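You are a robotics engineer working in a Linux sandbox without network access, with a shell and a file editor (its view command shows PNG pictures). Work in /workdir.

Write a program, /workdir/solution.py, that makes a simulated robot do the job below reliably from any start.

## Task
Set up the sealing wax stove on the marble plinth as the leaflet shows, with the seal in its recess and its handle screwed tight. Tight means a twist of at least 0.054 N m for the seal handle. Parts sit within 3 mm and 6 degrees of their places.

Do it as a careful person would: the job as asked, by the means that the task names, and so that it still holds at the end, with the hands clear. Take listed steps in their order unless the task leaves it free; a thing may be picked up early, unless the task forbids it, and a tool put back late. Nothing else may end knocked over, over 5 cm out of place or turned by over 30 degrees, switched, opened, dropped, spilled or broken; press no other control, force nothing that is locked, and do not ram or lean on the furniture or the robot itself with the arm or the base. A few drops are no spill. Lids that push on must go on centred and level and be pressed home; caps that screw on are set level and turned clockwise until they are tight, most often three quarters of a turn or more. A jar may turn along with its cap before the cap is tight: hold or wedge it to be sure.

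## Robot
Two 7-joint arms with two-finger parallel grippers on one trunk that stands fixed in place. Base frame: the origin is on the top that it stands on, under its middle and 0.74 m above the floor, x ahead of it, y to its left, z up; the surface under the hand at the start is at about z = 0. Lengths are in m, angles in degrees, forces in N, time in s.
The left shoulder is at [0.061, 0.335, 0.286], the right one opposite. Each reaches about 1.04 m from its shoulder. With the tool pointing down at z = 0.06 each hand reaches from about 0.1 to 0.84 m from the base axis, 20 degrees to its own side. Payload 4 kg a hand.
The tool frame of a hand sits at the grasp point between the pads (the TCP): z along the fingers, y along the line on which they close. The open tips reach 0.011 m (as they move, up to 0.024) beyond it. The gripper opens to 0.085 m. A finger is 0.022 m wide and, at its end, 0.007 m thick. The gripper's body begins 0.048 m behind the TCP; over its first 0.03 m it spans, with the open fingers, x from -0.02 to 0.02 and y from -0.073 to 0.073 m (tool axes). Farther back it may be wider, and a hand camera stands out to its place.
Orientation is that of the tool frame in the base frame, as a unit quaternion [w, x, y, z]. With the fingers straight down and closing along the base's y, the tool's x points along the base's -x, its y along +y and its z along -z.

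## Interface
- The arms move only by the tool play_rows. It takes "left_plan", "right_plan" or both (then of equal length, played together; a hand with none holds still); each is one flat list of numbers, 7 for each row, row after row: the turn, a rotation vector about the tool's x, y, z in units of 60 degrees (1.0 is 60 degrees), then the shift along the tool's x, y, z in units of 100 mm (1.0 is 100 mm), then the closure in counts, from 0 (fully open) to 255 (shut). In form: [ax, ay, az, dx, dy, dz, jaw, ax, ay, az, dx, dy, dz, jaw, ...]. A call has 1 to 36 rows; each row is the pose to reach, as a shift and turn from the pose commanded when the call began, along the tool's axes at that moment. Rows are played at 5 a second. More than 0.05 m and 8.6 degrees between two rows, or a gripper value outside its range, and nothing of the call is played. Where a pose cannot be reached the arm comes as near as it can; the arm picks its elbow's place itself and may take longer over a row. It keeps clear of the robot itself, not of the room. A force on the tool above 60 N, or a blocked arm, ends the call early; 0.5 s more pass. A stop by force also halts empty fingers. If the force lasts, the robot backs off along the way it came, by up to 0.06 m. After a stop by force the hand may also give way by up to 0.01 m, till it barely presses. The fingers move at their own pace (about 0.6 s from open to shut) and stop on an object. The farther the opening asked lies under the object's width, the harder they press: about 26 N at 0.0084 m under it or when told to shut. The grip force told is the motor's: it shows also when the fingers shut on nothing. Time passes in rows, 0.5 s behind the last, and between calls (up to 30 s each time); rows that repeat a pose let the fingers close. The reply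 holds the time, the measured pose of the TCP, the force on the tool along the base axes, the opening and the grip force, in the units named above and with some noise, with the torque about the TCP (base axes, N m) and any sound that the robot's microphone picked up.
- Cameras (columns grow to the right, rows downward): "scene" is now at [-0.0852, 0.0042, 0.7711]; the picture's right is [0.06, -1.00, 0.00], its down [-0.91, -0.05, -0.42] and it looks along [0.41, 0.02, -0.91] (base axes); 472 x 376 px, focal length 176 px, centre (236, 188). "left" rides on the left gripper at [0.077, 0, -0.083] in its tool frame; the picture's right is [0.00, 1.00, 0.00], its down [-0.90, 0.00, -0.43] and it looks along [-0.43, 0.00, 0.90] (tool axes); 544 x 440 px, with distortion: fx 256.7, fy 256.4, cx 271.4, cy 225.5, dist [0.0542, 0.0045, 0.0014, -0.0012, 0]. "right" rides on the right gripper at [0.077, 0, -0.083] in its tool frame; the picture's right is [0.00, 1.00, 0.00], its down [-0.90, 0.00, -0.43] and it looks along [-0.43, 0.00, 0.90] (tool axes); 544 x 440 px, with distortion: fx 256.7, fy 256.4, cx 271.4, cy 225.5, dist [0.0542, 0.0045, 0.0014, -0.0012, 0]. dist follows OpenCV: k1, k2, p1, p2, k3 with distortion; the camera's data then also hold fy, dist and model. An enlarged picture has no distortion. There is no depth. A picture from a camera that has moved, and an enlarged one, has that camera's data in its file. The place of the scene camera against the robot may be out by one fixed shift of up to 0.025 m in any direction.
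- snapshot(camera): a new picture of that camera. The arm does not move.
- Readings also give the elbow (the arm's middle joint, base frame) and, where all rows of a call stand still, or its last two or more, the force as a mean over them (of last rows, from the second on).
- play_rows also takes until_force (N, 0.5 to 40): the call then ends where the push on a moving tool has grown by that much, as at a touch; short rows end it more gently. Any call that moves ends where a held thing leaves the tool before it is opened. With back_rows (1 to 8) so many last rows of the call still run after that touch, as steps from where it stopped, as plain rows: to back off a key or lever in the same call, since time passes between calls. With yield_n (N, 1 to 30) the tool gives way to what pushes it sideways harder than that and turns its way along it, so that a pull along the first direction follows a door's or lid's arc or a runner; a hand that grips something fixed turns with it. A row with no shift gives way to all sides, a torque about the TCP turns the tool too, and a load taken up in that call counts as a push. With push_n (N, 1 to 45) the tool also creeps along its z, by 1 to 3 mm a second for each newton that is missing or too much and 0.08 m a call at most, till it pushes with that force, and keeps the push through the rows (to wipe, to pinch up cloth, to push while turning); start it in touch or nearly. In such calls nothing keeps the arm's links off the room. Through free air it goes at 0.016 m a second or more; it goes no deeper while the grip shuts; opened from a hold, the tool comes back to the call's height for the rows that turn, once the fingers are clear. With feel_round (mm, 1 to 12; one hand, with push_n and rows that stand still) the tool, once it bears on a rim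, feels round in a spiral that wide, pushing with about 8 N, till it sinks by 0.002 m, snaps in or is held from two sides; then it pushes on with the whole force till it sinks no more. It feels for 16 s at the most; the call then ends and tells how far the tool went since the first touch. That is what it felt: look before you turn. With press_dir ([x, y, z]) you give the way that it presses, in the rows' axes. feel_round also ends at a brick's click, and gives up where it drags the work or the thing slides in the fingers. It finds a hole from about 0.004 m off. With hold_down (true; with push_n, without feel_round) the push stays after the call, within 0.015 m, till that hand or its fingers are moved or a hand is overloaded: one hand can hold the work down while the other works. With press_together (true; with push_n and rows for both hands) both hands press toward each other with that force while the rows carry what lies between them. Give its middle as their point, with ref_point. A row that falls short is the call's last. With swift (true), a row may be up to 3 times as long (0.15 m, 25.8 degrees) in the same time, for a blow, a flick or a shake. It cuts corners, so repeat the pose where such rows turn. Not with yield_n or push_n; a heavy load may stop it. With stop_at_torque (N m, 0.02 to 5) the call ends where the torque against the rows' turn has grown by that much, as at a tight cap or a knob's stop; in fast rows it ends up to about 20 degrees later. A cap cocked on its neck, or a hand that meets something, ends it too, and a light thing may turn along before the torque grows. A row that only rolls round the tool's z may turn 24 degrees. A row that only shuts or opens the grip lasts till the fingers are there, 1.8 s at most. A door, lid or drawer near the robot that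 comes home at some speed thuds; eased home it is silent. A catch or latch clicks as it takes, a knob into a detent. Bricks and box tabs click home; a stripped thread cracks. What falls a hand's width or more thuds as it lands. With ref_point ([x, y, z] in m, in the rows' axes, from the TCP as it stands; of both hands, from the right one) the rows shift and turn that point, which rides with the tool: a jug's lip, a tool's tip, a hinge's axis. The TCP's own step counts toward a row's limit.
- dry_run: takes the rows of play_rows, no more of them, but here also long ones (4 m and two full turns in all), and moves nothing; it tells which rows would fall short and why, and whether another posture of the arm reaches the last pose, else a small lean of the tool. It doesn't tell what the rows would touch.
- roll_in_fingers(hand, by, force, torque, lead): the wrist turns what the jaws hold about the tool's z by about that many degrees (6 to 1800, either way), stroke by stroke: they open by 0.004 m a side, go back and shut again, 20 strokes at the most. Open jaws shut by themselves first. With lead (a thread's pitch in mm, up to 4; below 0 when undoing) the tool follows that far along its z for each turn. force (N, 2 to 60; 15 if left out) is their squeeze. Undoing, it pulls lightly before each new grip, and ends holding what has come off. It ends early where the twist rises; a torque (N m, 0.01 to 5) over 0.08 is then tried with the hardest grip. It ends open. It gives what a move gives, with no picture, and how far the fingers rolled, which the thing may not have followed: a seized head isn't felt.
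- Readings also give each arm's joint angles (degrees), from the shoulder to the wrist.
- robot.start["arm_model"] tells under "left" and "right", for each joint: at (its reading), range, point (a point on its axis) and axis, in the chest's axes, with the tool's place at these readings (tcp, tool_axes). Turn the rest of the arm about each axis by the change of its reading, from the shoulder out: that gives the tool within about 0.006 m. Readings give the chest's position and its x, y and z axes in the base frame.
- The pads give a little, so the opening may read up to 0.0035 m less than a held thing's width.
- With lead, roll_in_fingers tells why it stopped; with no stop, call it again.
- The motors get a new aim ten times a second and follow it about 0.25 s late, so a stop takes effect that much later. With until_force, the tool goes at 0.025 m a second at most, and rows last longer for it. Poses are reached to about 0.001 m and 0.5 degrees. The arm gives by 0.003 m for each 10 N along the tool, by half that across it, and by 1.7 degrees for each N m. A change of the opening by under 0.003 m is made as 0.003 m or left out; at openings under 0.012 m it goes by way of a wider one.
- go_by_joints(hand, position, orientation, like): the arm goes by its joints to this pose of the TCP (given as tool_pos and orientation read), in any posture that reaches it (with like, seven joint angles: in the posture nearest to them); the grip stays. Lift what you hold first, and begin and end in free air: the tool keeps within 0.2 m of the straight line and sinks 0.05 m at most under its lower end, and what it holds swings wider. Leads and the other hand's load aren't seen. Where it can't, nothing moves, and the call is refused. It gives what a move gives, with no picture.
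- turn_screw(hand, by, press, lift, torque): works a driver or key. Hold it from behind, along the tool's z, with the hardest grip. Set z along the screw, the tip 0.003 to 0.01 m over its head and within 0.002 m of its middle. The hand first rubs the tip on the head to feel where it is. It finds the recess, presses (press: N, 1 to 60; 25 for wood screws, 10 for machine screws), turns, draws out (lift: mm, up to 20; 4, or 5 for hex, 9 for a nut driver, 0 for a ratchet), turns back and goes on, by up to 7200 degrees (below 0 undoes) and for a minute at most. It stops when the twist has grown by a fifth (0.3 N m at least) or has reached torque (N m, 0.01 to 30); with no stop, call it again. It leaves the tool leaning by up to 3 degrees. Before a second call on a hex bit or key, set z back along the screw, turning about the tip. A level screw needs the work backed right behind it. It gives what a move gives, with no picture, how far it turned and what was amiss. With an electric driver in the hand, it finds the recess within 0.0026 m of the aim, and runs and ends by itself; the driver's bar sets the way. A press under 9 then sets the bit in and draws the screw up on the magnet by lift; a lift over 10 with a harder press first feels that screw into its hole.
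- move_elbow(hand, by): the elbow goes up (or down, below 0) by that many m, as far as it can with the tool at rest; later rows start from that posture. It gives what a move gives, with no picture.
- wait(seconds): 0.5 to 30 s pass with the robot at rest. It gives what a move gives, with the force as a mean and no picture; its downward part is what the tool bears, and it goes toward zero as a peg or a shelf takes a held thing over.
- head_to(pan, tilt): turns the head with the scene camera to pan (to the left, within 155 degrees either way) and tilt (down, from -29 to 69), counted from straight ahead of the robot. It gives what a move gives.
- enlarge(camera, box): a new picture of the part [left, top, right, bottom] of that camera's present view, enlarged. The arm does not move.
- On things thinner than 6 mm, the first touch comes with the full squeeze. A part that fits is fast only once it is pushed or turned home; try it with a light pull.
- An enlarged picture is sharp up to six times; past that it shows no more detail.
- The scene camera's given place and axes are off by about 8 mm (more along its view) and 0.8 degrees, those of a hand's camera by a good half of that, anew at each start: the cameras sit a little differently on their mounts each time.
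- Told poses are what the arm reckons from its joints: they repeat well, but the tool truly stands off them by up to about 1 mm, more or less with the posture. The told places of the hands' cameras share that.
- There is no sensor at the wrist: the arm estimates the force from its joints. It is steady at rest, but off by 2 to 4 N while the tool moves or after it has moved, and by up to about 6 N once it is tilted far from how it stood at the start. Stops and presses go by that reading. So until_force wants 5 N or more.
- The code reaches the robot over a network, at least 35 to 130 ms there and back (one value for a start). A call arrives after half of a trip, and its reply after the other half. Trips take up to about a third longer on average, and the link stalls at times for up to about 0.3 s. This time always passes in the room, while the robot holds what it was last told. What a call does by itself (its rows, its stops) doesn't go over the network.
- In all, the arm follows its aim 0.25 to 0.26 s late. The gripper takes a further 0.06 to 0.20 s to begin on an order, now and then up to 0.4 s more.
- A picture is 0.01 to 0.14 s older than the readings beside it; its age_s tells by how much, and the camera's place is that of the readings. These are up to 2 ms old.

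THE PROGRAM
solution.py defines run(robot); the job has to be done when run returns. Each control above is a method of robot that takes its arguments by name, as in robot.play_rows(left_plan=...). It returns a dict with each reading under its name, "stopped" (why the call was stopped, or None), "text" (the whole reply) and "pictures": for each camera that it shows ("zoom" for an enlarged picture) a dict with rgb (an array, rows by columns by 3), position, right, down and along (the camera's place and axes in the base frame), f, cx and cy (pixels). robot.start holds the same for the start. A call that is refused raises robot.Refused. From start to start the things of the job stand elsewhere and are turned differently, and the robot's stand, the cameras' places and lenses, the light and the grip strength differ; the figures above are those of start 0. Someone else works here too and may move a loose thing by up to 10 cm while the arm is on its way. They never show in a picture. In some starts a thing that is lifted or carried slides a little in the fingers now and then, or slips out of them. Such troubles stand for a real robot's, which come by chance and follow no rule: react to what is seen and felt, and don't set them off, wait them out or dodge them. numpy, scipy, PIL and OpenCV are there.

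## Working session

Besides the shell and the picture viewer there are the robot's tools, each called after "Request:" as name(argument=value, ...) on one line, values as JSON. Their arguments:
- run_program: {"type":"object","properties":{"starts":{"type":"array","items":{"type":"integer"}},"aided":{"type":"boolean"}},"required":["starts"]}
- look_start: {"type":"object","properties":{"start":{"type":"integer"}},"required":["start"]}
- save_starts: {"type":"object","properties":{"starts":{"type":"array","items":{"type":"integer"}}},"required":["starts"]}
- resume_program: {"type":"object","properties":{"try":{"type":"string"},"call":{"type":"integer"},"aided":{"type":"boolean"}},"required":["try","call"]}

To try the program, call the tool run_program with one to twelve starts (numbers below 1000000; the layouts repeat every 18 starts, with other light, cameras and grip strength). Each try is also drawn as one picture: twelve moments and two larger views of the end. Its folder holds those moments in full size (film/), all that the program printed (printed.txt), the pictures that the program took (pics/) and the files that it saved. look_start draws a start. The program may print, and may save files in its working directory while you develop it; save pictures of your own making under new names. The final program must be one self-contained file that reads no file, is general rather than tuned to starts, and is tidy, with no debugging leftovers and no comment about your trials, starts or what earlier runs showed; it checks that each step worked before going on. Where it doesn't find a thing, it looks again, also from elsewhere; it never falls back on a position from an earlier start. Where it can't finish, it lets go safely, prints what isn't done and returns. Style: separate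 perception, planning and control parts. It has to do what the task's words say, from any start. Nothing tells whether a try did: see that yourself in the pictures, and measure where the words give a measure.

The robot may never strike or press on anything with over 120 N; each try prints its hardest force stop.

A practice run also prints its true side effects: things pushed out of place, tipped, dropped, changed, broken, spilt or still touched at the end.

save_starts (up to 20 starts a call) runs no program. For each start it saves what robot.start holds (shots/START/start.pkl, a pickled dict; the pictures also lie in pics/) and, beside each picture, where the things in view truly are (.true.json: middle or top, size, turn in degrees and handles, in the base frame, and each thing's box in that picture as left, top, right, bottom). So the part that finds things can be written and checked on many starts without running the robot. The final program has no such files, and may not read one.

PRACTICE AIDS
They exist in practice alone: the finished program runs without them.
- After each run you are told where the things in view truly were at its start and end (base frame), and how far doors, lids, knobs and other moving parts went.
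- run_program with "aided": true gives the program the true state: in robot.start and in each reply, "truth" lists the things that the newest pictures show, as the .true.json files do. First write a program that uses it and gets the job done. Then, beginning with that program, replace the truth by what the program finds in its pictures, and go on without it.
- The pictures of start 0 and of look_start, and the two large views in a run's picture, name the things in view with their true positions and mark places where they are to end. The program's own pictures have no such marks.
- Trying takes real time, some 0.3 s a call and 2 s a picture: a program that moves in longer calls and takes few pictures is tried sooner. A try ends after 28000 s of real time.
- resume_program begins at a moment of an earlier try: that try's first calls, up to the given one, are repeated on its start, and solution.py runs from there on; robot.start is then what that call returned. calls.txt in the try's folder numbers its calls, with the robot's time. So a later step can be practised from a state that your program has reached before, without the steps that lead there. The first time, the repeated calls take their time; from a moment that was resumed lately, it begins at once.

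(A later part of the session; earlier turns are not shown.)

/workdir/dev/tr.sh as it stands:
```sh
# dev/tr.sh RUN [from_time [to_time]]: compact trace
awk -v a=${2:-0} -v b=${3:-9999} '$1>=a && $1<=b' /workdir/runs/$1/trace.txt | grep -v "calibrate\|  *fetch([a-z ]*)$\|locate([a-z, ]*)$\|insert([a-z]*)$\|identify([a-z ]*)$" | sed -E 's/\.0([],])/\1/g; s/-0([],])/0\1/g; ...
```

Request:
run_program(starts=[108,109,110,111,113,114,115,118,119,120,121,122])

```text
start 108: the program ran to its end; ended at 571 s after 255 calls; force stops 0; side effects: none; picture: runs/021_start108/film.png
truly, at the start (base frame, m): marble plinth middle [0.335, 0.036, 0.026], turned 160.0 degrees; tea light middle [0.25, 0.219, 0.019], turned 139.0 degrees; brass pillar middle [0.26, 0.335, 0.046], turned -90.0 degrees; brass pillar middle [0.26, 0.275, 0.046], turned -90.0 degrees; brass pillar middle [0.33, 0.335, 0.046], turned -90.0 degrees; brass pillar middle [0.33, 0.275, 0.046], turned -90.0 degrees; stove plate middle [0.36, 0.195, 0.027], turned -90.0 degrees; melting spoon middle [0.356, -0.284, 0.024], turned -109.0 degrees; square seal head middle [0.188, -0.261, 0.014], turned 88.0 degrees; seal handle middle [0.147, -0.047, 0.013], turned -99.0 degrees; blue project board middle [0.34, 0.035, 0.012], turned -90.0 degrees; wax stove leaflet middle [0.612, -0.037, 0.133], turned -89.0 degrees
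truly, at the end (base frame, m): marble plinth middle [0.335, 0.036, 0.026], turned 160.0 degrees; tea light middle [0.368, 0.025, 0.043], turned 98.0 degrees; brass pillar middle [0.38, -0.003, 0.059], turned -80.0 degrees; brass pillar middle [0.395, 0.037, 0.059], turned -101.0 degrees; brass pillar middle [0.355, 0.051, 0.059], turned -81.0 degrees; brass pillar middle [0.341, 0.012, 0.059], turned -110.0 degrees; stove plate middle [0.368, 0.024, 0.087], turned -110.0 degrees; melting spoon middle [0.401, 0.012, 0.094], turned 160.0 degrees; square seal head middle [0.286, 0.054, 0.043], turned 70.0 degrees; seal handle middle [0.286, 0.054, 0.085], turned 94.0 degrees; towel middle [0.315, 0.658, 0.008], its own corners [[0.434, 0.808, 0.003], [0.252, 0.822, 0.001], [0.238, 0.507, 0.001], [0.367, 0.502, 0.001]], 44% lying open
The stove is set up and the seal's handle is tight.

start 109: the program ran to its end; ended at 570 s after 251 calls; force stops 0; side effects: none; picture: runs/021_start109/film.png
truly, at the start (base frame, m): marble plinth middle [0.355, -0.088, 0.026], turned -19.0 degrees; tea light middle [0.208, 0.042, 0.019], turned 45.0 degrees; brass pillar middle [0.26, 0.235, 0.046], turned -90.0 degrees; brass pillar middle [0.26, 0.175, 0.046], turned -90.0 degrees; brass pillar middle [0.33, 0.235, 0.046], turned -90.0 degrees; brass pillar middle [0.33, 0.175, 0.046], turned -90.0 degrees; stove plate middle [0.36, 0.095, 0.027], turned -90.0 degrees; melting spoon middle [0.394, -0.325, 0.024], turned -31.0 degrees; square seal head middle [0.205, -0.23, 0.025], turned -61.0 degrees; seal handle middle [0.236, -0.321, 0.024], turned 142.0 degrees; blue project board middle [0.34, -0.065, 0.012], turned -90.0 degrees; wax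 stove leaflet middle [0.605, -0.097, 0.133], turned -90.0 degrees
truly, at the end (base frame, m): marble plinth middle [0.355, -0.088, 0.026], turned -19.0 degrees; tea light middle [0.322, -0.076, 0.043], turned 6.0 degrees; brass pillar middle [0.309, -0.05, 0.059], turned -84.0 degrees; brass pillar middle [0.296, -0.09, 0.059], turned -79.0 degrees; brass pillar middle [0.336, -0.103, 0.059], turned -94.0 degrees; brass pillar middle [0.348, -0.064, 0.059], turned -124.0 degrees; stove plate middle [0.323, -0.077, 0.087], turned -108.0 degrees; melting spoon middle [0.29, -0.066, 0.094], turned -19.0 degrees; square seal head middle [0.404, -0.105, 0.043], turned -19.0 degrees; seal handle middle [0.404, -0.105, 0.085], turned -56.0 degrees; towel middle [0.315, 0.558, 0.008], its own corners [[0.434, 0.708, 0.003], [0.252, 0.722, 0.001], [0.238, 0.407, 0.001], [0.367, 0.402, 0.001]], 44% lying open
The stove is set up and the seal's handle is tight.

start 110: the program ran to its end; ended at 577 s after 258 calls; force stops 0; side effects: none; picture: runs/021_start110/film.png
truly, at the start (base frame, m): marble plinth middle [0.332, -0.134, 0.026], turned -166.0 degrees; tea light middle [0.154, 0.175, 0.019], turned -90.0 degrees; brass pillar middle [0.21, 0.235, 0.046], turned -90.0 degrees; brass pillar middle [0.28, 0.235, 0.046], turned -90.0 degrees; brass pillar middle [0.28, 0.175, 0.046], turned -90.0 degrees; stove plate middle [0.31, 0.095, 0.027], turned -90.0 degrees; melting spoon middle [0.343, -0.28, 0.019], turned -34.0 degrees; square seal head middle [0.163, -0.112, 0.025], turned 31.0 degrees; seal handle middle [0.221, -0.371, 0.024], turned -122.0 degrees; wax stove leaflet middle [0.561, -0.142, 0.133], turned -89.0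 degrees; blue project board middle [0.29, -0.065, 0.012], turned -90.0 degrees
truly, at the end (base frame, m): marble plinth middle [0.332, -0.134, 0.026], turned -166.0 degrees; tea light middle [0.367, -0.126, 0.043], turned -139.0 degrees; brass pillar middle [0.391, -0.14, 0.059], turned -112.0 degrees; brass pillar middle [0.381, -0.099, 0.059], turned -90.0 degrees; brass pillar middle [0.341, -0.11, 0.059], turned -96.0 degrees; brass pillar middle [0.351, -0.15, 0.059], turned -166.0 degrees; stove plate middle [0.366, -0.125, 0.087], turned -165.0 degrees; melting spoon middle [0.399, -0.116, 0.094], turned -166.0 degrees; square seal head middle [0.282, -0.147, 0.043], turned 104.0 degrees; seal handle middle [0.282, -0.147, 0.085], turned -32.0 degrees; towel middle [0.265, 0.558, 0.008], its own corners [[0.384, 0.708, 0.003], [0.202, 0.722, 0.001], [0.188, 0.407, 0.001], [0.317, 0.402, 0.001]], 44% lying open
The stove is set up and the seal's handle is tight.

start 111: the program ran to its end; ended at 803 s after 372 calls; force stops 0; side effects: none; picture: runs/021_start111/film.png
truly, at the start (base frame, m): marble plinth middle [0.321, -0.135, 0.026], turned 166.0 degrees; tea light middle [0.436, -0.03, 0.019], turned 86.0 degrees; brass pillar middle [0.33, 0.235, 0.046], turned -90.0 degrees; brass pillar middle [0.33, 0.175, 0.046], turned -90.0 degrees; stove plate middle [0.36, 0.095, 0.027], turned -90.0 degrees; melting spoon middle [0.302, -0.312, 0.019], turned 102.0 degrees; square seal head middle [0.164, -0.116, 0.014], turned 19.0 degrees; seal handle middle [0.153, -0.31, 0.013], turned -124.0 degrees; wax stove leaflet middle [0.613, -0.042, 0.133], turned -90.0 degrees; blue project board middle [0.34, -0.065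, 0.012], turned -90.0 degrees; towel middle [0.315, 0.558, 0.008], its own corners [[0.434, 0.708, 0.003], [0.252, 0.722, 0.001], [0.238, 0.407, 0.001], [0.367, 0.402, 0.001]], 44% lying open
truly, at the end (base frame, m): marble plinth middle [0.321, -0.135, 0.026], turned 166.0 degrees; tea light middle [0.355, -0.143, 0.043], turned 65.0 degrees; brass pillar middle [0.34, -0.118, 0.059], turned -164.0 degrees; brass pillar middle [0.329, -0.158, 0.059], turned -149.0 degrees; stove plate middle [0.355, -0.143, 0.087], turned -105.0 degrees; melting spoon middle [0.39, -0.151, 0.094], turned 166.0 degrees; seal handle middle [0.27, -0.122, 0.085], turned 28.0 degrees; towel middle [0.315, 0.558, 0.008], its own corners [[0.434, 0.708, 0.003], [0.252, 0.722, 0.001], [0.238, 0.407, 0.001], [0.367, 0.402, 0.001]], 44% lying open
seal handle: the plinth is no longer where it was
Stopped: the plinth isn't to be seen anywhere
The stove is set up and the seal's handle is tight.

start 113: the program ran to its end; ended at 613 s after 284 calls; force stops 0; side effects: none; picture: runs/021_start113/film.png
truly, at the start (base frame, m): marble plinth middle [0.341, -0.147, 0.026], turned -179.0 degrees; tea light middle [0.31, -0.038, 0.019], turned -23.0 degrees; brass pillar middle [0.26, 0.235, 0.046], turned -90.0 degrees; brass pillar middle [0.26, 0.175, 0.046], turned -90.0 degrees; brass pillar middle [0.33, 0.235, 0.046], turned -90.0 degrees; brass pillar middle [0.33, 0.175, 0.046], turned -90.0 degrees; stove plate middle [0.36, 0.095, 0.027], turned -90.0 degrees; melting spoon middle [0.417, -0.323, 0.024], turned -43.0 degrees; square seal head middle [0.171, -0.287, 0.014], turned 138.0 degrees; seal handle middle [0.131, -0.166, 0.013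], turned -116.0 degrees; wax stove leaflet middle [0.6, -0.046, 0.133], turned -88.0 degrees; blue project board middle [0.34, -0.065, 0.012], turned -90.0 degrees
truly, at the end (base frame, m): marble plinth middle [0.341, -0.147, 0.026], turned -179.0 degrees; tea light middle [0.376, -0.146, 0.043], turned -34.0 degrees; brass pillar middle [0.397, -0.167, 0.059], turned 151.0 degrees; brass pillar middle [0.397, -0.125, 0.059], turned -164.0 degrees; brass pillar middle [0.354, -0.126, 0.059], turned -164.0 degrees; brass pillar middle [0.356, -0.168, 0.059], turned -164.0 degrees; stove plate middle [0.377, -0.147, 0.087], turned -89.0 degrees; melting spoon middle [0.412, -0.146, 0.094], turned -179.0 degrees; square seal head middle [0.289, -0.148, 0.043], turned 92.0 degrees; seal handle middle [0.289, -0.148, 0.085], turned -173.0 degrees; towel middle [0.315, 0.558, 0.008], its own corners [[0.434, 0.708, 0.003], [0.252, 0.722, 0.001], [0.238, 0.407, 0.001], [0.367, 0.402, 0.001]], 44% lying open
The stove is set up and the seal's handle is tight.

start 114: the program ran to its end; ended at 571 s after 257 calls; force stops 0; side effects: none; picture: runs/021_start114/film.png
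truly, at the start (base frame, m): marble plinth middle [0.375, -0.087, 0.026], turned 1.0 degrees; tea light middle [0.426, 0.01, 0.019], turned 31.0 degrees; brass pillar middle [0.26, 0.235, 0.046], turned -90.0 degrees; brass pillar middle [0.26, 0.175, 0.046], turned -90.0 degrees; brass pillar middle [0.33, 0.235, 0.046], turned -90.0 degrees; brass pillar middle [0.33, 0.175, 0.046], turned -90.0 degrees; stove plate middle [0.36, 0.095, 0.027], turned -90.0 degrees; melting spoon middle [0.319, -0.385, 0.019], turned 99.0 degrees; square seal head middle [0.188, -0.07, 0.019], turned 111.0 degrees; seal handle middle [0.159, -0.144, 0.013], turned -135.0 degrees; blue project board middle [0.34, -0.065, 0.012], turned -90.0 degrees; wax stove leaflet middle [0.609, -0.052, 0.133], turned -91.0 degrees; towel middle [0.315, 0.558, 0.008], its own corners [[0.434, 0.708, 0.003], [0.252, 0.722, 0.001], [0.238, 0.407, 0.001], [0.367, 0.402, 0.001]], 44% lying open
truly, at the end (base frame, m): marble plinth middle [0.375, -0.087, 0.026], turned 1.0 degrees; tea light middle [0.34, -0.086, 0.043], turned 25.0 degrees; brass pillar middle [0.319, -0.067, 0.059], turned -164.0 degrees; brass pillar middle [0.32, -0.108, 0.059], turned -164.0 degrees; brass pillar middle [0.361, -0.108, 0.059], turned -74.0 degrees; brass pillar middle [0.36, -0.066, 0.059], turned -74.0 degrees; stove plate middle [0.34, -0.088, 0.087], turned -90.0 degrees; melting spoon middle [0.305, -0.087, 0.094], turned 0.0 degrees; square seal head middle [0.427, -0.086, 0.043], turned 92.0 degrees; seal handle middle [0.427, -0.086, 0.085], turned -30.0 degrees; towel middle [0.315, 0.558, 0.008], its own corners [[0.434, 0.708, 0.003], [0.252, 0.722, 0.001], [0.238, 0.407, 0.001], [0.367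, 0.402, 0.001]], 44% lying open
The stove is set up and the seal's handle is tight.

start 115: the program ran to its end; ended at 839 s after 383 calls; force stops 0; side effects: none; picture: runs/021_start115/film.png
truly, at the start (base frame, m): marble plinth middle [0.3, -0.143, 0.026], turned -114.0 degrees; tea light middle [0.215, 0.086, 0.019], turned -174.0 degrees; brass pillar middle [0.257, 0.227, 0.046], turned -90.0 degrees; brass pillar middle [0.257, 0.167, 0.046], turned -90.0 degrees; brass pillar middle [0.327, 0.228, 0.046], turned -90.0 degrees; brass pillar middle [0.327, 0.168, 0.046], turned -90.0 degrees; stove plate middle [0.358, 0.088, 0.027], turned -90.0 degrees; melting spoon middle [0.399, -0.342, 0.027], turned -93.0 degrees; square seal head middle [0.189, -0.29, 0.02], turned 124.0 degrees; seal handle middle [0.252, -0.377, 0.024], turned 33.0 degrees; wax stove leaflet middle [0.604, -0.092, 0.133], turned -92.0 degrees; blue project board middle [0.339, -0.072, 0.012], turned -90.0 degrees
truly, at the end (base frame, m): marble plinth middle [0.3, -0.144, 0.026], turned -114.0 degrees; tea light middle [0.315, -0.111, 0.043], turned -177.0 degrees; brass pillar middle [0.343, -0.101, 0.059], turned -69.0 degrees; brass pillar middle [0.303, -0.084, 0.059], turned -109.0 degrees; brass pillar middle [0.287, -0.122, 0.059], turned -129.0 degrees; brass pillar middle [0.325, -0.139, 0.059], turned -95.0 degrees; stove plate middle [0.314, -0.111, 0.087], turned -114.0 degrees; melting spoon middle [0.329, -0.079, 0.094], turned -115.0 degrees; square seal head middle [0.279, -0.191, 0.043], turned 66.0 degrees; seal handle middle [0.279, -0.191, 0.085], turned 42.0 degrees; towel middle [0.315, 0.558, 0.008], its own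 corners [[0.434, 0.708, 0.003], [0.252, 0.722, 0.001], [0.238, 0.407, 0.001], [0.367, 0.402, 0.001]], 44% lying open
pillar: it has slipped out of the fingers
pillar: the plinth is no longer where it was
pillar: the plinth is no longer where it was
pillar: it has slipped out of the fingers
seal head: the fingers didn't get hold of it
The stove is set up and the seal's handle is tight.

start 118: the program ran to its end; ended at 576 s after 274 calls; force stops 0; side effects: none; picture: runs/021_start118/film.png
truly, at the start (base frame, m): marble plinth middle [0.358, -0.15, 0.026], turned -20.0 degrees; tea light middle [0.4, 0.153, 0.019], turned 120.0 degrees; brass pillar middle [0.253, 0.182, 0.046], turned -90.0 degrees; brass pillar middle [0.323, 0.182, 0.046], turned -90.0 degrees; brass pillar middle [0.323, 0.122, 0.046], turned -90.0 degrees; stove plate middle [0.353, 0.042, 0.027], turned -90.0 degrees; melting spoon middle [0.393, -0.391, 0.024], turned -72.0 degrees; square seal head middle [0.238, -0.32, 0.025], turned -143.0 degrees; seal handle middle [0.168, -0.347, 0.017], turned 85.0 degrees; wax stove leaflet middle [0.614, -0.15, 0.133], turned -90.0 degrees; blue project board middle [0.332, -0.118, 0.012], turned -90.0 degrees
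truly, at the end (base frame, m): marble plinth middle [0.358, -0.15, 0.026], turned -20.0 degrees; tea light middle [0.326, -0.138, 0.043], turned 111.0 degrees; brass pillar middle [0.313, -0.111, 0.059], turned -65.0 degrees; brass pillar middle [0.299, -0.151, 0.059], turned -80.0 degrees; brass pillar middle [0.338, -0.165, 0.059], turned -80.0 degrees; brass pillar middle [0.353, -0.126, 0.059], turned -79.0 degrees; stove plate middle [0.325, -0.139, 0.087], turned -109.0 degrees; melting spoon middle [0.292, -0.126, 0.094], turned -20.0 degrees; square seal head middle [0.407, -0.168, 0.043], turned -108.0 degrees; seal handle middle [0.407, -0.168, 0.085], turned -22.0 degrees; towel middle [0.315, 0.508, 0.008], its own corners [[0.434, 0.658, 0.003], [0.252, 0.672, 0.001], [0.238, 0.357, 0.001], [0.367, 0.352, 0.001]], 44% lying open
The stove is set up and the seal's handle is tight.

start 119: the program ran to its end; ended at 791 s after 375 calls; force stops 0; side effects: none; picture: runs/021_start119/film.png
truly, at the start (base frame, m): marble plinth middle [0.3, 0.035, 0.026], turned -90.0 degrees; tea light middle [0.399, 0.095, 0.019], turned -96.0 degrees; brass pillar middle [0.26, 0.335, 0.046], turned -90.0 degrees; brass pillar middle [0.26, 0.275, 0.046], turned -90.0 degrees; brass pillar middle [0.33, 0.335, 0.046], turned -90.0 degrees; brass pillar middle [0.33, 0.275, 0.046], turned -90.0 degrees; stove plate middle [0.36, 0.195, 0.027], turned -90.0 degrees; melting spoon middle [0.447, -0.26, 0.019], turned 75.0 degrees; square seal head middle [0.162, -0.114, 0.011], turned -86.0 degrees; seal handle middle [0.274, -0.185, 0.024], turned -79.0 degrees; blue project board middle [0.34, 0.035, 0.012], turned -90.0 degrees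; wax stove leaflet middle [0.597, 0.073, 0.133], turned -89.0 degrees; towel middle [0.315, 0.658, 0.008], its own corners [[0.434, 0.808, 0.003], [0.252, 0.822, 0.001], [0.238, 0.507, 0.001], [0.368, 0.501, 0.001]], 44% lying open
truly, at the end (base frame, m): marble plinth middle [0.3, 0.035, 0.026], turned -90.0 degrees; tea light middle [0.3, 0.071, 0.043], turned -81.0 degrees; brass pillar middle [0.321, 0.091, 0.059], turned -75.0 degrees; brass pillar middle [0.279, 0.091, 0.059], turned 151.0 degrees; brass pillar middle [0.279, 0.049, 0.059], turned -90.0 degrees; brass pillar middle [0.321, 0.049, 0.059], turned 61.0 degrees; stove plate middle [0.3, 0.07, 0.087], turned -90.0 degrees; melting spoon middle [0.3, 0.105, 0.094], turned -90.0 degrees; square seal head middle [0.3, -0.017, 0.043], turned 92.0 degrees; seal handle middle [0.3, -0.017, 0.085], turned -59.0 degrees; towel middle [0.315, 0.658, 0.008], its own corners [[0.434, 0.808, 0.003], [0.252, 0.822, 0.001], [0.238, 0.507, 0.001], [0.368, 0.501, 0.001]], 44% lying open
pillar: it has slipped out of the fingers
seal head: it has slipped out of the fingers
seal head: it has slipped out of the fingers
The stove is set up and the seal's handle is tight.

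start 120: the program ran to its end; ended at 709 s after 333 calls; force stops 0; side effects: none; picture: runs/021_start120/film.png
truly, at the start (base frame, m): marble plinth middle [0.327, -0.201, 0.026], turned -19.0 degrees; tea light middle [0.403, 0.172, 0.019], turned -167.0 degrees; brass pillar middle [0.26, 0.235, 0.046], turned -90.0 degrees; brass pillar middle [0.26, 0.175, 0.046], turned -90.0 degrees; brass pillar middle [0.33, 0.235, 0.046], turned -90.0 degrees; brass pillar middle [0.33, 0.175, 0.046], turned -90.0 degrees; stove plate middle [0.36, 0.095, 0.027], turned -90.0 degrees; melting spoon middle [0.283, -0.397, 0.019], turned 41.0 degrees; square seal head middle [0.162, -0.113, 0.014], turned 75.0 degrees; seal handle middle [0.129, -0.331, 0.013], turned -20.0 degrees; wax stove leaflet middle [0.595, -0.065, 0.133], turned -90.0 degrees; blue project board middle [0.34, -0.065, 0.012], turned -90.0 degrees
truly, at the end (base frame, m): marble plinth middle [0.327, -0.201, 0.026], turned -19.0 degrees; tea light middle [0.294, -0.19, 0.043], turned -176.0 degrees; brass pillar middle [0.28, -0.163, 0.059], turned -63.0 degrees; brass pillar middle [0.268, -0.203, 0.059], turned -74.0 degrees; brass pillar middle [0.307, -0.216, 0.059], turned -78.0 degrees; brass pillar middle [0.32, -0.177, 0.059], turned -78.0 degrees; stove plate middle [0.294, -0.191, 0.087], turned 161.0 degrees; melting spoon middle [0.261, -0.178, 0.094], turned -19.0 degrees; square seal head middle [0.376, -0.218, 0.043], turned -17.0 degrees; seal handle middle [0.376, -0.218, 0.085], turned 37.0 degrees; towel middle [0.315, 0.558, 0.008], its own corners [[0.434, 0.708, 0.003], [0.252, 0.722, 0.001], [0.238, 0.407, 0.001], [0.367, 0.402, 0.001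]], 44% lying open
spoon: it has slipped out of the fingers
seal head: it is no longer where it was
seal head: it has slipped out of the fingers
The stove is set up and the seal's handle is tight.

start 121: the program ran to its end; ended at 604 s after 290 calls; force stops 0; side effects: none; picture: runs/021_start121/film.png
truly, at the start (base frame, m): marble plinth middle [0.383, -0.13, 0.026], turned -170.0 degrees; tea light middle [0.424, 0.012, 0.019], turned 34.0 degrees; brass pillar middle [0.26, 0.285, 0.046], turned -90.0 degrees; brass pillar middle [0.26, 0.225, 0.046], turned -90.0 degrees; brass pillar middle [0.33, 0.285, 0.046], turned -90.0 degrees; brass pillar middle [0.33, 0.225, 0.046], turned -90.0 degrees; stove plate middle [0.36, 0.145, 0.027], turned -90.0 degrees; melting spoon middle [0.398, -0.325, 0.024], turned -76.0 degrees; square seal head middle [0.174, -0.054, 0.012], turned 26.0 degrees; seal handle middle [0.163, -0.145, 0.013], turned -161.0 degrees; wax stove leaflet middle [0.609, 0.049, 0.133], turned -92.0 degrees; blue project board middle [0.34, -0.015, 0.012], turned -90.0 degrees; towel middle [0.315, 0.608, 0.008], its own corners [[0.434, 0.758, 0.003], [0.252, 0.772, 0.001], [0.238, 0.457, 0.001], [0.367, 0.452, 0.001]], 44% lying open
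truly, at the end (base frame, m): marble plinth middle [0.383, -0.13, 0.026], turned -170.0 degrees; tea light middle [0.418, -0.124, 0.043], turned 23.0 degrees; brass pillar middle [0.442, -0.141, 0.059], turned -95.0 degrees; brass pillar middle [0.435, -0.099, 0.059], turned -95.0 degrees; brass pillar middle [0.393, -0.107, 0.059], turned -80.0 degrees; brass pillar middle [0.4, -0.149, 0.059], turned -95.0 degrees; stove plate middle [0.418, -0.124, 0.087], turned -170.0 degrees; melting spoon middle [0.453, -0.117, 0.094], turned -170.0 degrees; square seal head middle [0.332, -0.139, 0.043], turned -169.0 degrees; seal handle middle [0.332, -0.139, 0.085], turned -14.0 degrees; towel middle [0.315, 0.608, 0.008], its own corners [[0.434, 0.758, 0.003], [0.252, 0.772, 0.001], [0.238, 0.457, 0.001], [0.367, 0.452, 0.001]], 44% lying open
seal head: it has slipped out of the fingers
The stove is set up and the seal's handle is tight.

start 122: the program ran to its end; ended at 784 s after 357 calls; force stops 0; side effects: none; picture: runs/021_start122/film.png
truly, at the start (base frame, m): marble plinth middle [0.298, 0.004, 0.026], turned 91.0 degrees; tea light middle [0.213, 0.257, 0.019], turned -114.0 degrees; brass pillar middle [0.33, 0.335, 0.046], turned -90.0 degrees; brass pillar middle [0.33, 0.275, 0.046], turned -90.0 degrees; stove plate middle [0.36, 0.195, 0.027], turned -90.0 degrees; melting spoon middle [0.483, -0.219, 0.015], turned 167.0 degrees; square seal head middle [0.214, -0.275, 0.025], turned 131.0 degrees; seal handle middle [0.173, -0.23, 0.018], turned -121.0 degrees; blue project board middle [0.34, 0.035, 0.012], turned -90.0 degrees; wax stove leaflet middle [0.595, 0.046, 0.133], turned -91.0 degrees; towel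 middle [0.315, 0.658, 0.008], its own corners [[0.434, 0.808, 0.003], [0.252, 0.822, 0.001], [0.238, 0.507, 0.001], [0.368, 0.501, 0.001]], 44% lying open
truly, at the end (base frame, m): marble plinth middle [0.298, 0.004, 0.026], turned 91.0 degrees; tea light middle [0.298, -0.032, 0.043], turned 163.0 degrees; brass pillar middle [0.278, -0.052, 0.059], turned -74.0 degrees; brass pillar middle [0.32, -0.052, 0.059], turned -89.0 degrees; brass pillar middle [0.32, -0.01, 0.059], turned 59.0 degrees; brass pillar middle [0.277, -0.01, 0.059], turned -88.0 degrees; stove plate middle [0.298, -0.031, 0.087], turned -90.0 degrees; melting spoon middle [0.298, -0.066, 0.094], turned 90.0 degrees; seal handle middle [0.297, 0.056, 0.085], turned -28.0 degrees; towel middle [0.315, 0.658, 0.008], its own corners [[0.434, 0.808, 0.003], [0.252, 0.822, 0.001], [0.238, 0.507, 0.001], [0.368, 0.501, 0.001]], 44% lying open
plate: it has slipped out of the fingers
spoon: it has slipped out of the fingers
The stove is set up and the seal's handle is tight.
```

```bash
cd /workdir && W=170 bash dev/tr.sh 021_start111 430 700 | head -70; echo; W=150 bash dev/tr.sh 021_start115 | grep "DROP\|NO\|TROUBLE\|POSTURE\|STOP\|REFUSED\|rolled\|END\|SOUND"
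```

```text
 481.8 c231 p61 rolled 1030.0 strokes 6
 532.7 c232 p61 STOP roll_in_fingers the twist at the wrist rose to the torque asked for
 532.7 c232 p61 rolled 413.0 strokes 5
 535.8 c236 p62 accept(plinth) ok s[0.36] d[6.9,-0.1,-0.3] r[-0.1,0,0]
 535.8 c236 p62 is_seated(handle) ok s[0.45] d[0.2,-1.1,0.6] r[-1.4,-0.9,0]
 541.8 c237 p62 travel(right) ok [275,-57,182] lean25 j[62,29,0,98,12,76,23]
 543.4 c239 p63 accept(plinth) ok s[0.38] d[-5.8,3.6,0.3] r[-0.1,0,-0.3]
 543.4 c239 p63 handle_height(handle) 2.4 s[0.49]
 548.4 c241 p63 travel(right) ok [269,-117,188] lean0 j[48,8,3,123,-1,49,-14]
 549.3 c243 p64 accept(plinth) ok s[0.44] d[4,-0.3,0] r[0.2,0.1,0]
 553.4 c244 p64 creep() ok left[-0.4,-0.2,0.4]
 554.6 c246 p65 sight_load(right) s[0.29,0.36] d[-3,-0.5,0] r[-0.3,-0.5,0] L[-3.5,-1,0.4] r[0.5,-2.4,-0.1] gap28.9
 554.6 c246 p65 screw_in(right)
 566.3 c247 p65 STOP roll_in_fingers the twist at the wrist rose to the torque asked for
 566.3 c247 p65 rolled 2.0 strokes 2
 569.4 c251 p66 accept(plinth) ok s[0.47] d[-0.4,0.4,0.1] r[0,0,0.7]
 569.4 c251 p66 is_seated(handle) ok s[0.43] d[0.4,-0.9,0.8] r[1.1,-2.1,0]
 572.1 c252 p66 travel(right) ok [273,-54,182] lean25 j[61,30,-2,97,12,76,22]
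 573.5 c254 p67 accept(plinth) ok s[0.45] d[-3.7,0.1,0] r[-0.2,0,-0.8]
 573.5 c254 p67 handle_height(handle) 2.4 s[0.49]
 578.6 c256 p67 travel(right) ok [269,-117,189] lean0 j[46,8,0,122,0,49,-15]
 579.6 c258 p68 accept(plinth) ok s[0.43] d[3.7,-0.3,-0.2] r[0.2,0,0.1]
 583.7 c259 p68 creep() ok left[0.1,0,-0.1]
 584.9 c261 p69 sight_load(right) s[0.26,0.38] d[-1.5,0.2,0] r[-0.2,-0.2,0] L[-1.1,1.1,4.3] r[-0.9,-3.3,-0.1] gap28.9
 584.9 c261 p69 screw_in(right)
 596.3 c262 p69 STOP roll_in_fingers the twist at the wrist rose to the torque asked for
 596.3 c262 p69 rolled 2.0 strokes 2
 599.4 c266 p70 accept(plinth) NO s[0.28] d[-0.7,-2.5,0.1] r[0,0,-2]
 599.4 c269 p73 accept(plinth) NO s[0.16] [343.9,-135.1,25.5]
 599.4 c269 p73 accept(plinth) NO s[0.12] [387.6,-132.8,25.5]
 599.4 c269 p73 is_seated(handle) TROUBLE the plinth is no longer where it was
 599.4 c269 p73 search(plinth)
 605.0 c270 p73 POSTURE off [5,0,5,0,0,0,0]
 605.0 c270 p73 travel(right) ok [360,-130,303] lean12 j[46,1,6,108,9,62,-44]
 606.5 c274 p76 accept(plinth) NO s[0.21] [322,-134.1,25.5]
 606.5 c274 p76 accept(plinth) NO s[0.08] [249.1,174.4,25.5]
 612.0 c275 p76 travel(right) ok [367,-210,327] lean7 j[19,8,1,95,-2,84,-19]
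 612.9 c279 p79 accept(plinth) NO s[0.24] [324.7,-131.9,25.5]
 612.9 c279 p79 accept(plinth) NO s[0.23] [322.8,-131.5,25.4]
 620.8 c280 p79 travel(right) ok [237,160,303] lean12 j[53,34,-44,71,34,84,-95]
 621.7 c285 p83 accept(plinth) NO s[0.3] [326,-138,25.6]
 621.7 c285 p83 accept(plinth) NO s[0.04] [356,131.4,25.5]
 621.7 c285 p83 accept(plinth) NO s[0.03] [257.8,175.9,25.5]
 635.0 c287 p83 travel(right) ok [367,-580,327] lean7 j[-37,16,-1,84,4,85,35]
 635.9 c290 p85 accept(plinth) NO s[0.05] [414.8,-350.4,25.5]
 639.7 c291 p85 travel(right) ok [300,-580,220] lean0 j[-46,11,1,111,0,58,47]
 641.9 c292 p85 travel(left) ok [367,550,327] lean7 j[-32,14,1,87,3,85,33]
 653.9 c296 p86 travel(left) ok [323,37,327] lean7 j[41,8,-4,94,-5,73,-133]
 654.9 c301 p90 accept(plinth) NO s[0.43] [321.3,-133.2,25.3]
 654.9 c301 p90 accept(plinth) NO s[0.03] [406.1,-325,25.5]
 654.9 c301 p90 accept(plinth) NO s[0.02] [410,98.3,25.5]
 661.9 c302 p90 travel(left) ok [200,-43,327] lean7 j[66,8,-2,95,-3,71,-156]
 662.9 c305 p92 accept(plinth) NO s[0.43] [322,-133.2,25.5]
 671.2 c307 p92 travel(left) ok [300,580,220] lean0 j[-45,11,2,112,-1,57,-72]
 677.2 c309 p92 travel(right) ok [200,197,303] lean12 j[48,31,-44,76,22,70,-1]
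 678.2 c313 p95 accept(plinth) NO s[0.16] [276.1,-153.4,25.5]
 678.2 c313 p95 accept(plinth) NO s[0.03] [261,206.4,25.5]
 690.6 c315 p95 POSTURE off [4,0,4,0,0,0,0]
 690.6 c315 p95 travel(right) ok [200,-543,303] lean12 j[-59,2,4,107,-5,82,155]
 695.3 c318 p96 travel(right) ok [300,-580,220] lean0 j[-46,11,1,111,0,58,107]
 698.9 c319 p96 travel(left) ok [200,717,327] lean7 j[-70,19,3,80,-3,87,-17]
 699.9 c322 p98 accept(plinth) NO s[0.02] [236.8,163.4,25.5]

 109.6 c45 p19 STOP go_by_joints stopped (right hand): the held thing left the tool; the commanded pose is now the measured one
 109.6 c45 p19 POSTURE off [6,6,-2,-12,2,5,-11]
 111.2 c46 p19 travel(right) TROUBLE it has slipped out of the fingers
 153.8 c65 p24 accept(plinth) NO s[0] d[0,0,0.4] r[0,0.2,0]
 153.8 c67 p26 accept(plinth) NO s[0.13] [303,331,25.5]
 153.8 c67 p26 insert(right) TROUBLE the plinth is no longer where it was
 196.7 c89 p29 accept(plinth) NO s[0] d[0,0,-0.1] r[0,0,0]
 196.7 c91 p31 accept(plinth) NO s[0.07] [290.9,278.3,25.4]
 196.7 c91 p31 insert(right) TROUBLE the plinth is no longer where it was
 262.9 c125 p37 STOP go_by_joints stopped (right hand): the held thing left the tool; the commanded pose is now the measured one
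 262.9 c125 p37 POSTURE off [20,38,0,2,22,-5,51]
 311.6 c150 p43 creep() NO left[0.4,0.1,11.8]
 538.7 c284 p70 fetch(head) TROUBLE the fingers didn't get hold of it
 681.5 c369 p90 creep() NO left[0,-0.1,7.4]
 698.1 c370 p90 STOP play_rows stopped in row 3 (left hand): it sank and bears again, or is held from two sides; the commanded pose is now the measure
 760.0 c371 p90 rolled 910.0 strokes 6
 813.9 c372 p90 STOP roll_in_fingers the twist at the wrist rose to the torque asked for
 813.9 c372 p90 rolled 502.0 strokes 5
 839.2 c383 p94 END cpu 166
```

View /workdir/runs/021_start111/film.png

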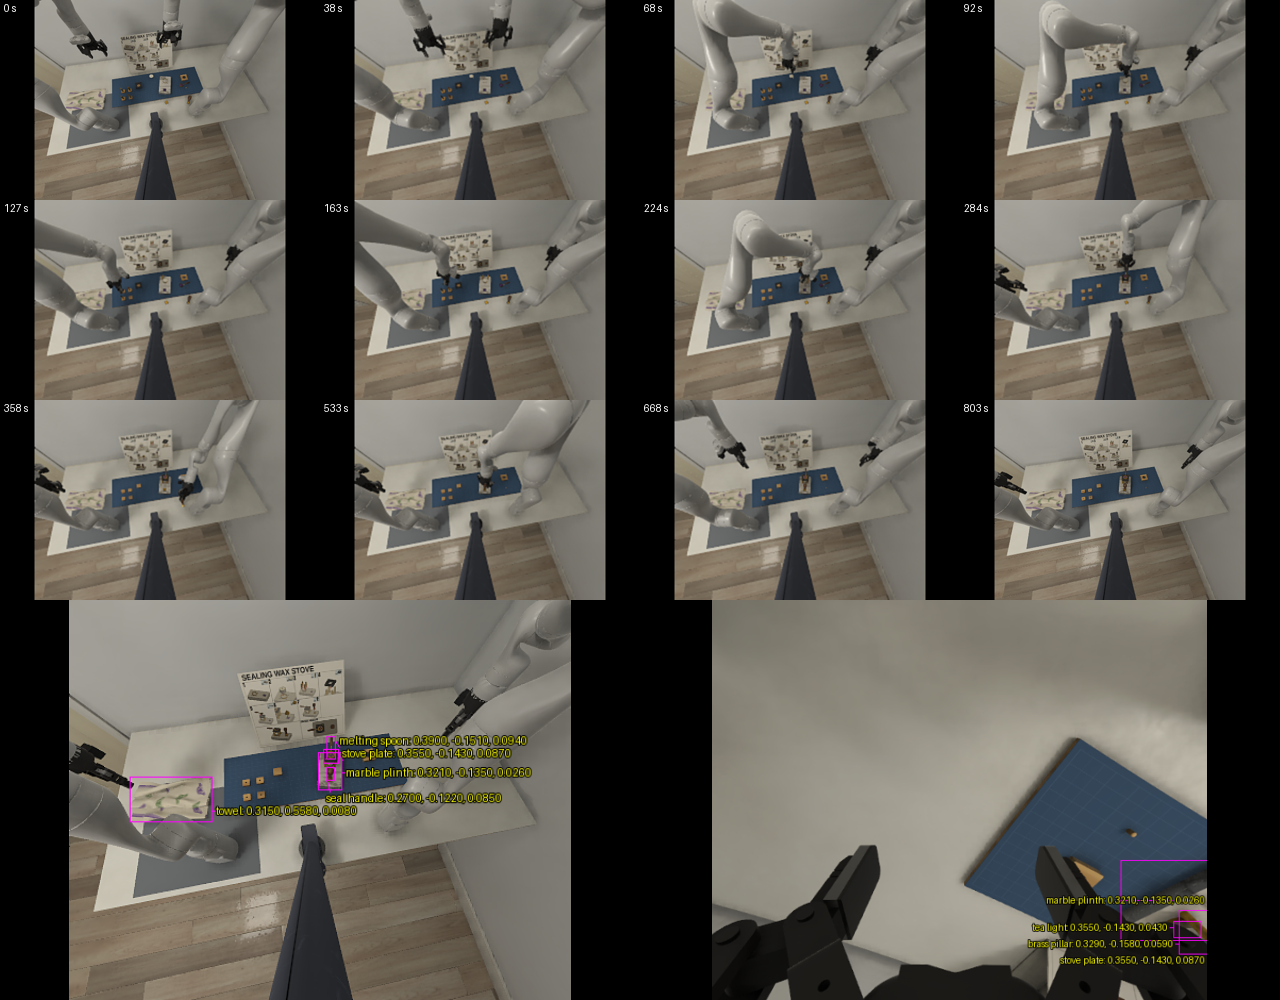

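```bash
cd /workdir && for r in runs/02[01]_*; do echo $r $(grep calibrate $r/trace.txt | sed 's/.*calibrate //' | tr '\n' '|'); done; W=170 bash dev/tr.sh 021_start111 0 430 | grep "right\|accept(plinth)" | tail -50
```

```text
runs/020_start112 [-2.0,0.0,12.6] [-0.08,0.0,0.07] 0.78|[-2.2,0.0,12.5] [-0.08,0.08,0.02] 0.67|[3.7,1.3,-2.7] [0.01,0.08,-0.39] 0.56|[8.6,5.3,11.0] [0.01,-0.09,-0.0] 0.54|
runs/020_start116 [-4.5,-1.9,-10.8] [0.03,-0.02,0.16] 0.55|[-4.2,-2.1,-10.7] [0.04,-0.09,0.2] 0.47|[-4.0,-1.4,1.9] [0.07,-0.1,0.17] 0.58|[-7.7,-2.9,-7.0] [-0.07,-0.21,-0.81] 0.56|
runs/020_start117 [6.8,-0.8,4.6] [-0.03,0.44,0.02] 0.63|[8.1,-1.1,3.7] [-0.09,0.08,0.22] 0.55|[1.1,0.2,5.1] [-0.07,0.41,-0.09] 0.66|[1.2,0.5,4.7] [0.16,0.36,-0.02] 0.60|
runs/020_start123 [2.0,-2.0,1.4] [-0.0,-0.14,-0.34] 0.65|[1.9,-2.6,1.0] [-0.02,-0.16,-0.71] 0.54|[-2.0,-5.0,-9.2] [-0.06,-0.17,0.22] 0.57|[-6.2,-6.5,-19.0] [-0.09,-0.08,-0.78] 0.56|
runs/020_start124 [0.5,1.7,-5.9] [0.01,0.15,0.09] 0.56|[-3.7,4.9,7.0] [-0.13,-0.04,-0.27] 0.47|[0.2,-0.6,-3.9] [0.11,0.26,0.31] 0.57|[-3.3,-1.7,-13.6] [0.16,0.24,-0.54] 0.53|
runs/020_start125 [-2.1,0.9,5.2] [0.17,0.38,-0.13] 0.69|[-2.1,0.9,5.2] [0.12,0.37,-0.15] 0.62|[0.8,-0.6,10.4] [-0.0,-0.03,-0.33] 0.68|[0.9,-0.7,10.3] [-0.02,-0.06,-0.33] 0.61|
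runs/021_start108 [-2.5,5.3,-5.4] [-0.14,0.04,-0.06] 0.62|[-2.5,5.2,-5.7] [0.03,0.05,-0.27] 0.52|[-0.5,-1.9,-3.0] [-0.07,0.36,0.12] 0.62|[-4.1,-3.0,-12.6] [-0.02,0.3,-0.79] 0.56|
runs/021_start109 [4.2,0.9,-4.9] [-0.0,0.4,-0.17] 0.58|[5.0,3.4,-3.9] [0.13,0.21,1.21] 0.46|[-0.1,-5.3,1.4] [-0.02,-0.17,-0.19] 0.65|[-3.7,-6.9,-7.5] [-0.03,-0.18,-1.02] 0.58|
runs/021_start110 [-2.5,-4.8,0.0] [-0.13,0.08,0.01] 0.63|[-2.6,-4.8,0.0] [-0.12,0.08,-0.01] 0.53|[-1.8,1.9,10.2] [0.18,0.06,-0.1] 0.74|[-1.4,1.9,10.0] [0.19,-0.1,0.01] 0.59|
runs/021_start111 [-1.8,0.5,4.7] [0.06,-0.55,-0.3] 0.70|[-1.8,0.4,4.6] [0.02,-0.52,-0.32] 0.62|[0.8,0.4,-7.8] [0.03,-0.09,-0.32] 0.51|[-2.5,-1.6,-16.2] [-0.0,0.12,-0.5] 0.52|
runs/021_start113 [-0.7,5.0,1.6] [0.07,-0.03,-0.19] 0.67|[-0.8,5.0,1.6] [0.1,0.02,-0.24] 0.62|[-4.6,5.5,-6.6] [-0.0,-0.08,-0.26] 0.57|[-8.3,4.1,-15.0] [-0.02,0.15,-0.49] 0.55|
runs/021_start114 [-0.6,-3.8,-6.2] [0.09,0.1,-0.33] 0.57|[2.9,-5.1,-15.8] [0.03,0.06,0.46] 0.51|[2.4,-0.6,-4.3] [-0.07,0.11,-0.04] 0.55|[-1.3,-1.6,-13.8] [0.01,0.17,-0.92] 0.54|
runs/021_start115 [-5.4,-5.0,-9.2] [0.21,-0.04,0.38] 0.56|[-10.7,0.3,9.6] [0.09,-0.22,-0.23] 0.51|[1.5,-3.8,0.9] [-0.09,-0.06,0.32] 0.65|[1.6,-4.1,0.5] [-0.05,-0.08,0.5] 0.59|
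runs/021_start118 [2.4,3.0,-1.1] [0.04,-0.27,-0.09] 0.62|[2.4,3.0,-1.1] [0.05,-0.25,-0.12] 0.56|[0.7,3.2,7.1] [0.14,0.06,-0.06] 0.68|[0.6,3.2,6.8] [0.18,0.06,-0.05] 0.63|
runs/021_start119 [-4.8,2.6,-0.8] [-0.03,-0.06,0.33] 0.61|[-9.6,6.4,13.3] [-0.07,0.06,-0.08] 0.56|[2.9,2.1,-1.3] [0.09,-0.17,-0.19] 0.61|[3.0,2.0,-1.5] [0.07,-0.17,-0.17] 0.52|
runs/021_start120 [0.7,2.5,0.6] [-0.09,0.12,0.28] 0.65|[0.7,2.5,0.5] [0.02,0.12,0.24] 0.60|[-4.0,-5.5,-4.3] [-0.09,0.44,0.22] 0.56|[-7.1,-8.0,-12.6] [-0.17,0.44,0.02] 0.51|
runs/021_start121 [-1.5,-2.4,-5.0] [-0.14,-0.27,-0.11] 0.60|[-1.5,-2.3,-5.0] [-0.1,-0.25,-0.15] 0.52|[3.3,5.8,-10.8] [0.01,0.1,0.13] 0.55|[4.4,7.8,-10.5] [0.21,-0.38,-0.46] 0.46|
runs/021_start122 [0.3,6.2,7.2] [-0.17,-0.15,0.27] 0.71|[0.0,6.3,7.1] [-0.08,-0.04,0.21] 0.65|[-6.4,0.5,-2.7] [0.02,-0.24,-0.03] 0.58|[-10.9,-0.6,-12.1] [-0.11,-0.19,-1.17] 0.56|
 9.1 c3 p2 travel(right) ok [386,-210,357] lean7 j[17,10,-2,87,-2,90,-18]
 21.0 c12 p8 accept(plinth) ok s[0.78] [322.2,-134.7,25.4]
 62.4 c18 p13 travel(right) ok [300,-580,220] lean0 j[-46,11,1,111,0,58,-73]
 78.6 c30 p16 accept(plinth) ok s[0.78] d[-1.3,0,-0.3] r[-0.1,0.1,0.2]
 81.1 c33 p17 accept(plinth) ok s[0.77] d[0.3,0.2,-0.1] r[0,0,0]
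 87.3 c38 p18 accept(plinth) ok s[0.77] d[-0.3,-0.4,0.1] r[0,0,0]
 111.2 c49 p21 accept(plinth) ok s[0.72] d[0.4,0.6,-0.1] r[0.2,0,-0.1]
 113.6 c52 p22 accept(plinth) ok s[0.72] d[-0.4,0,-0.1] r[0,0,-0.1]
 120.2 c57 p23 accept(plinth) ok s[0.76] d[-0.2,0.1,0] r[0,0,0.1]
 148.2 c71 p26 accept(plinth) ok s[0.75] d[0.4,-0.1,0.2] r[0,0,-0.1]
 150.7 c74 p27 accept(plinth) ok s[0.72] d[-0.2,0.2,0.1] r[0,0,0]
 157.3 c79 p28 accept(plinth) ok s[0.74] d[-0.3,-0.2,-0.3] r[0,0.1,0]
 182.6 c94 p31 accept(plinth) ok s[0.78] d[0.2,0,0.3] r[0,-0.1,0]
 185.2 c97 p32 accept(plinth) ok s[0.75] d[-0.1,0.1,-0.2] r[0,0,0]
 192.1 c102 p33 accept(plinth) ok s[0.78] d[-0.2,0.2,0.1] r[0,0,0.1]
 218.0 c118 p36 accept(plinth) ok s[0.8] d[0.3,-0.4,0.1] r[-0.1,0,0]
 220.5 c121 p37 accept(plinth) ok s[0.78] d[-0.2,0.2,0] r[0,0,0]
 227.1 c126 p38 accept(plinth) ok s[0.8] d[-0.1,-0.1,-0.2] r[0,-0.1,0]
 248.3 c139 p41 accept(plinth) ok s[0.72] d[0.4,-0.3,0.1] r[0,-0.1,0]
 250.9 c142 p42 accept(plinth) ok s[0.7] d[-0.1,0.1,-0.1] r[0,0,0]
 257.7 c147 p43 accept(plinth) ok s[0.74] d[-0.3,-0.1,0.2] r[0,0,-0.1]
 269.3 c151 p43 travel(right) ok [315,-365,111] lean20 j[-28,21,1,131,-27,42,-26]
 275.7 c156 p45 sight_load(right) s[0.49,0.41] d[1.7,1.8,0.1] r[0.1,0.1,1] L[0.9,1.3,0.8] r[0.5,1.6,2.5] gap12.5
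 283.1 c160 p45 travel(right) ok [408,-159,143] lean9 j[21,28,0,105,-7,55,-32] cpu1.7
 284.0 c162 p46 sight_load(right) s[0.62,0.67] d[0.2,0.2,-0.1] r[0,0,0] L[0.9,0.3,1.5] r[-0.8,0.6,-0.5] gap12.5
 284.0 c162 p46 accept(plinth) ok s[0.49] d[5.6,1.9,0.1] r[0,0,0.2]
 286.6 c165 p47 sight_load(right) s[0.64,0.67] d[0.1,0,-0.1] r[0,0,-0.1] L[1.1,0,1.1] r[-0.5,-0.4,-0.6] gap12.5
 286.6 c165 p47 accept(plinth) ok s[0.54] d[-0.3,0,0] r[0,0,-0.1]
 292.4 c170 p48 accept(plinth) ok s[0.34] d[0.6,-0.7,0] r[0,0.1,0]
 297.3 c171 p48 travel(right) ok [300,-580,220] lean0 j[-46,11,0,112,0,57,-73]
 320.1 c184 p51 accept(plinth) ok s[0.57] d[-5.1,-1.1,-0.6] r[0,-0.1,-0.2]
 322.7 c187 p52 accept(plinth) ok s[0.79] d[-0.3,0.1,-0.1] r[0,0,0]
 329.5 c192 p53 accept(plinth) ok s[0.78] d[0.3,-0.1,0.2] r[0,0.1,0]
 342.6 c195 p53 travel(right) ok [215,-348,83] lean40 j[-20,37,1,126,-8,57,-4]
 351.6 c200 p55 sight_load(right) s[0.38,0.45] d[-0.1,2.4,0] r[-0.1,0.1,0.9] L[1.4,0.1,-0.2] r[-1.6,-1.2,4.8] gap28.3
 352.5 c201 p55 set_down(right)
 365.4 c206 p55 travel(right) ok [259,28,89] lean44 j[11,52,-35,103,-17,51,124] cpu2.5
 366.4 c208 p56 sight_load(right) s[0.51,0.52] d[-0.1,-0.1,0] r[0,0,0] L[-0.1,0,1.5] r[0.9,0.4,0] gap28.3
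 379.0 c215 p57 travel(right) ok [247,32,157] lean0 j[60,24,-3,107,1,49,102]
 388.9 c220 p59 sight_load(right) s[0.37,0.47] d[-0.6,-0.4,0] r[0.9,-0.2,0] L[-0.5,-1,0] r[2.7,-0.1,-0.1] gap28.9
 392.1 c222 p59 travel(right) ok [272,-120,138] lean1 j[44,15,-1,127,2,40,104]
 393.1 c224 p60 sight_load(right) s[0.29,0.36] d[0,0,0] r[0,0,0] L[-0.7,-0.2,1.7] r[1.8,-0.2,0] gap28.9
 393.1 c224 p60 accept(plinth) ok s[0.53] d[-3.5,1,0.6] r[0.1,0,0.2]
 395.6 c227 p61 sight_load(right) s[0.29,0.37] d[0,0,0] r[0,0,0] L[-0.4,-0.4,0.6] r[1.5,-0.5,0] gap28.9
 395.6 c227 p61 accept(plinth) ok s[0.56] d[0.3,-0.3,0] r[0,0,0]
 416.7 c230 p61 screw_in(right)
```

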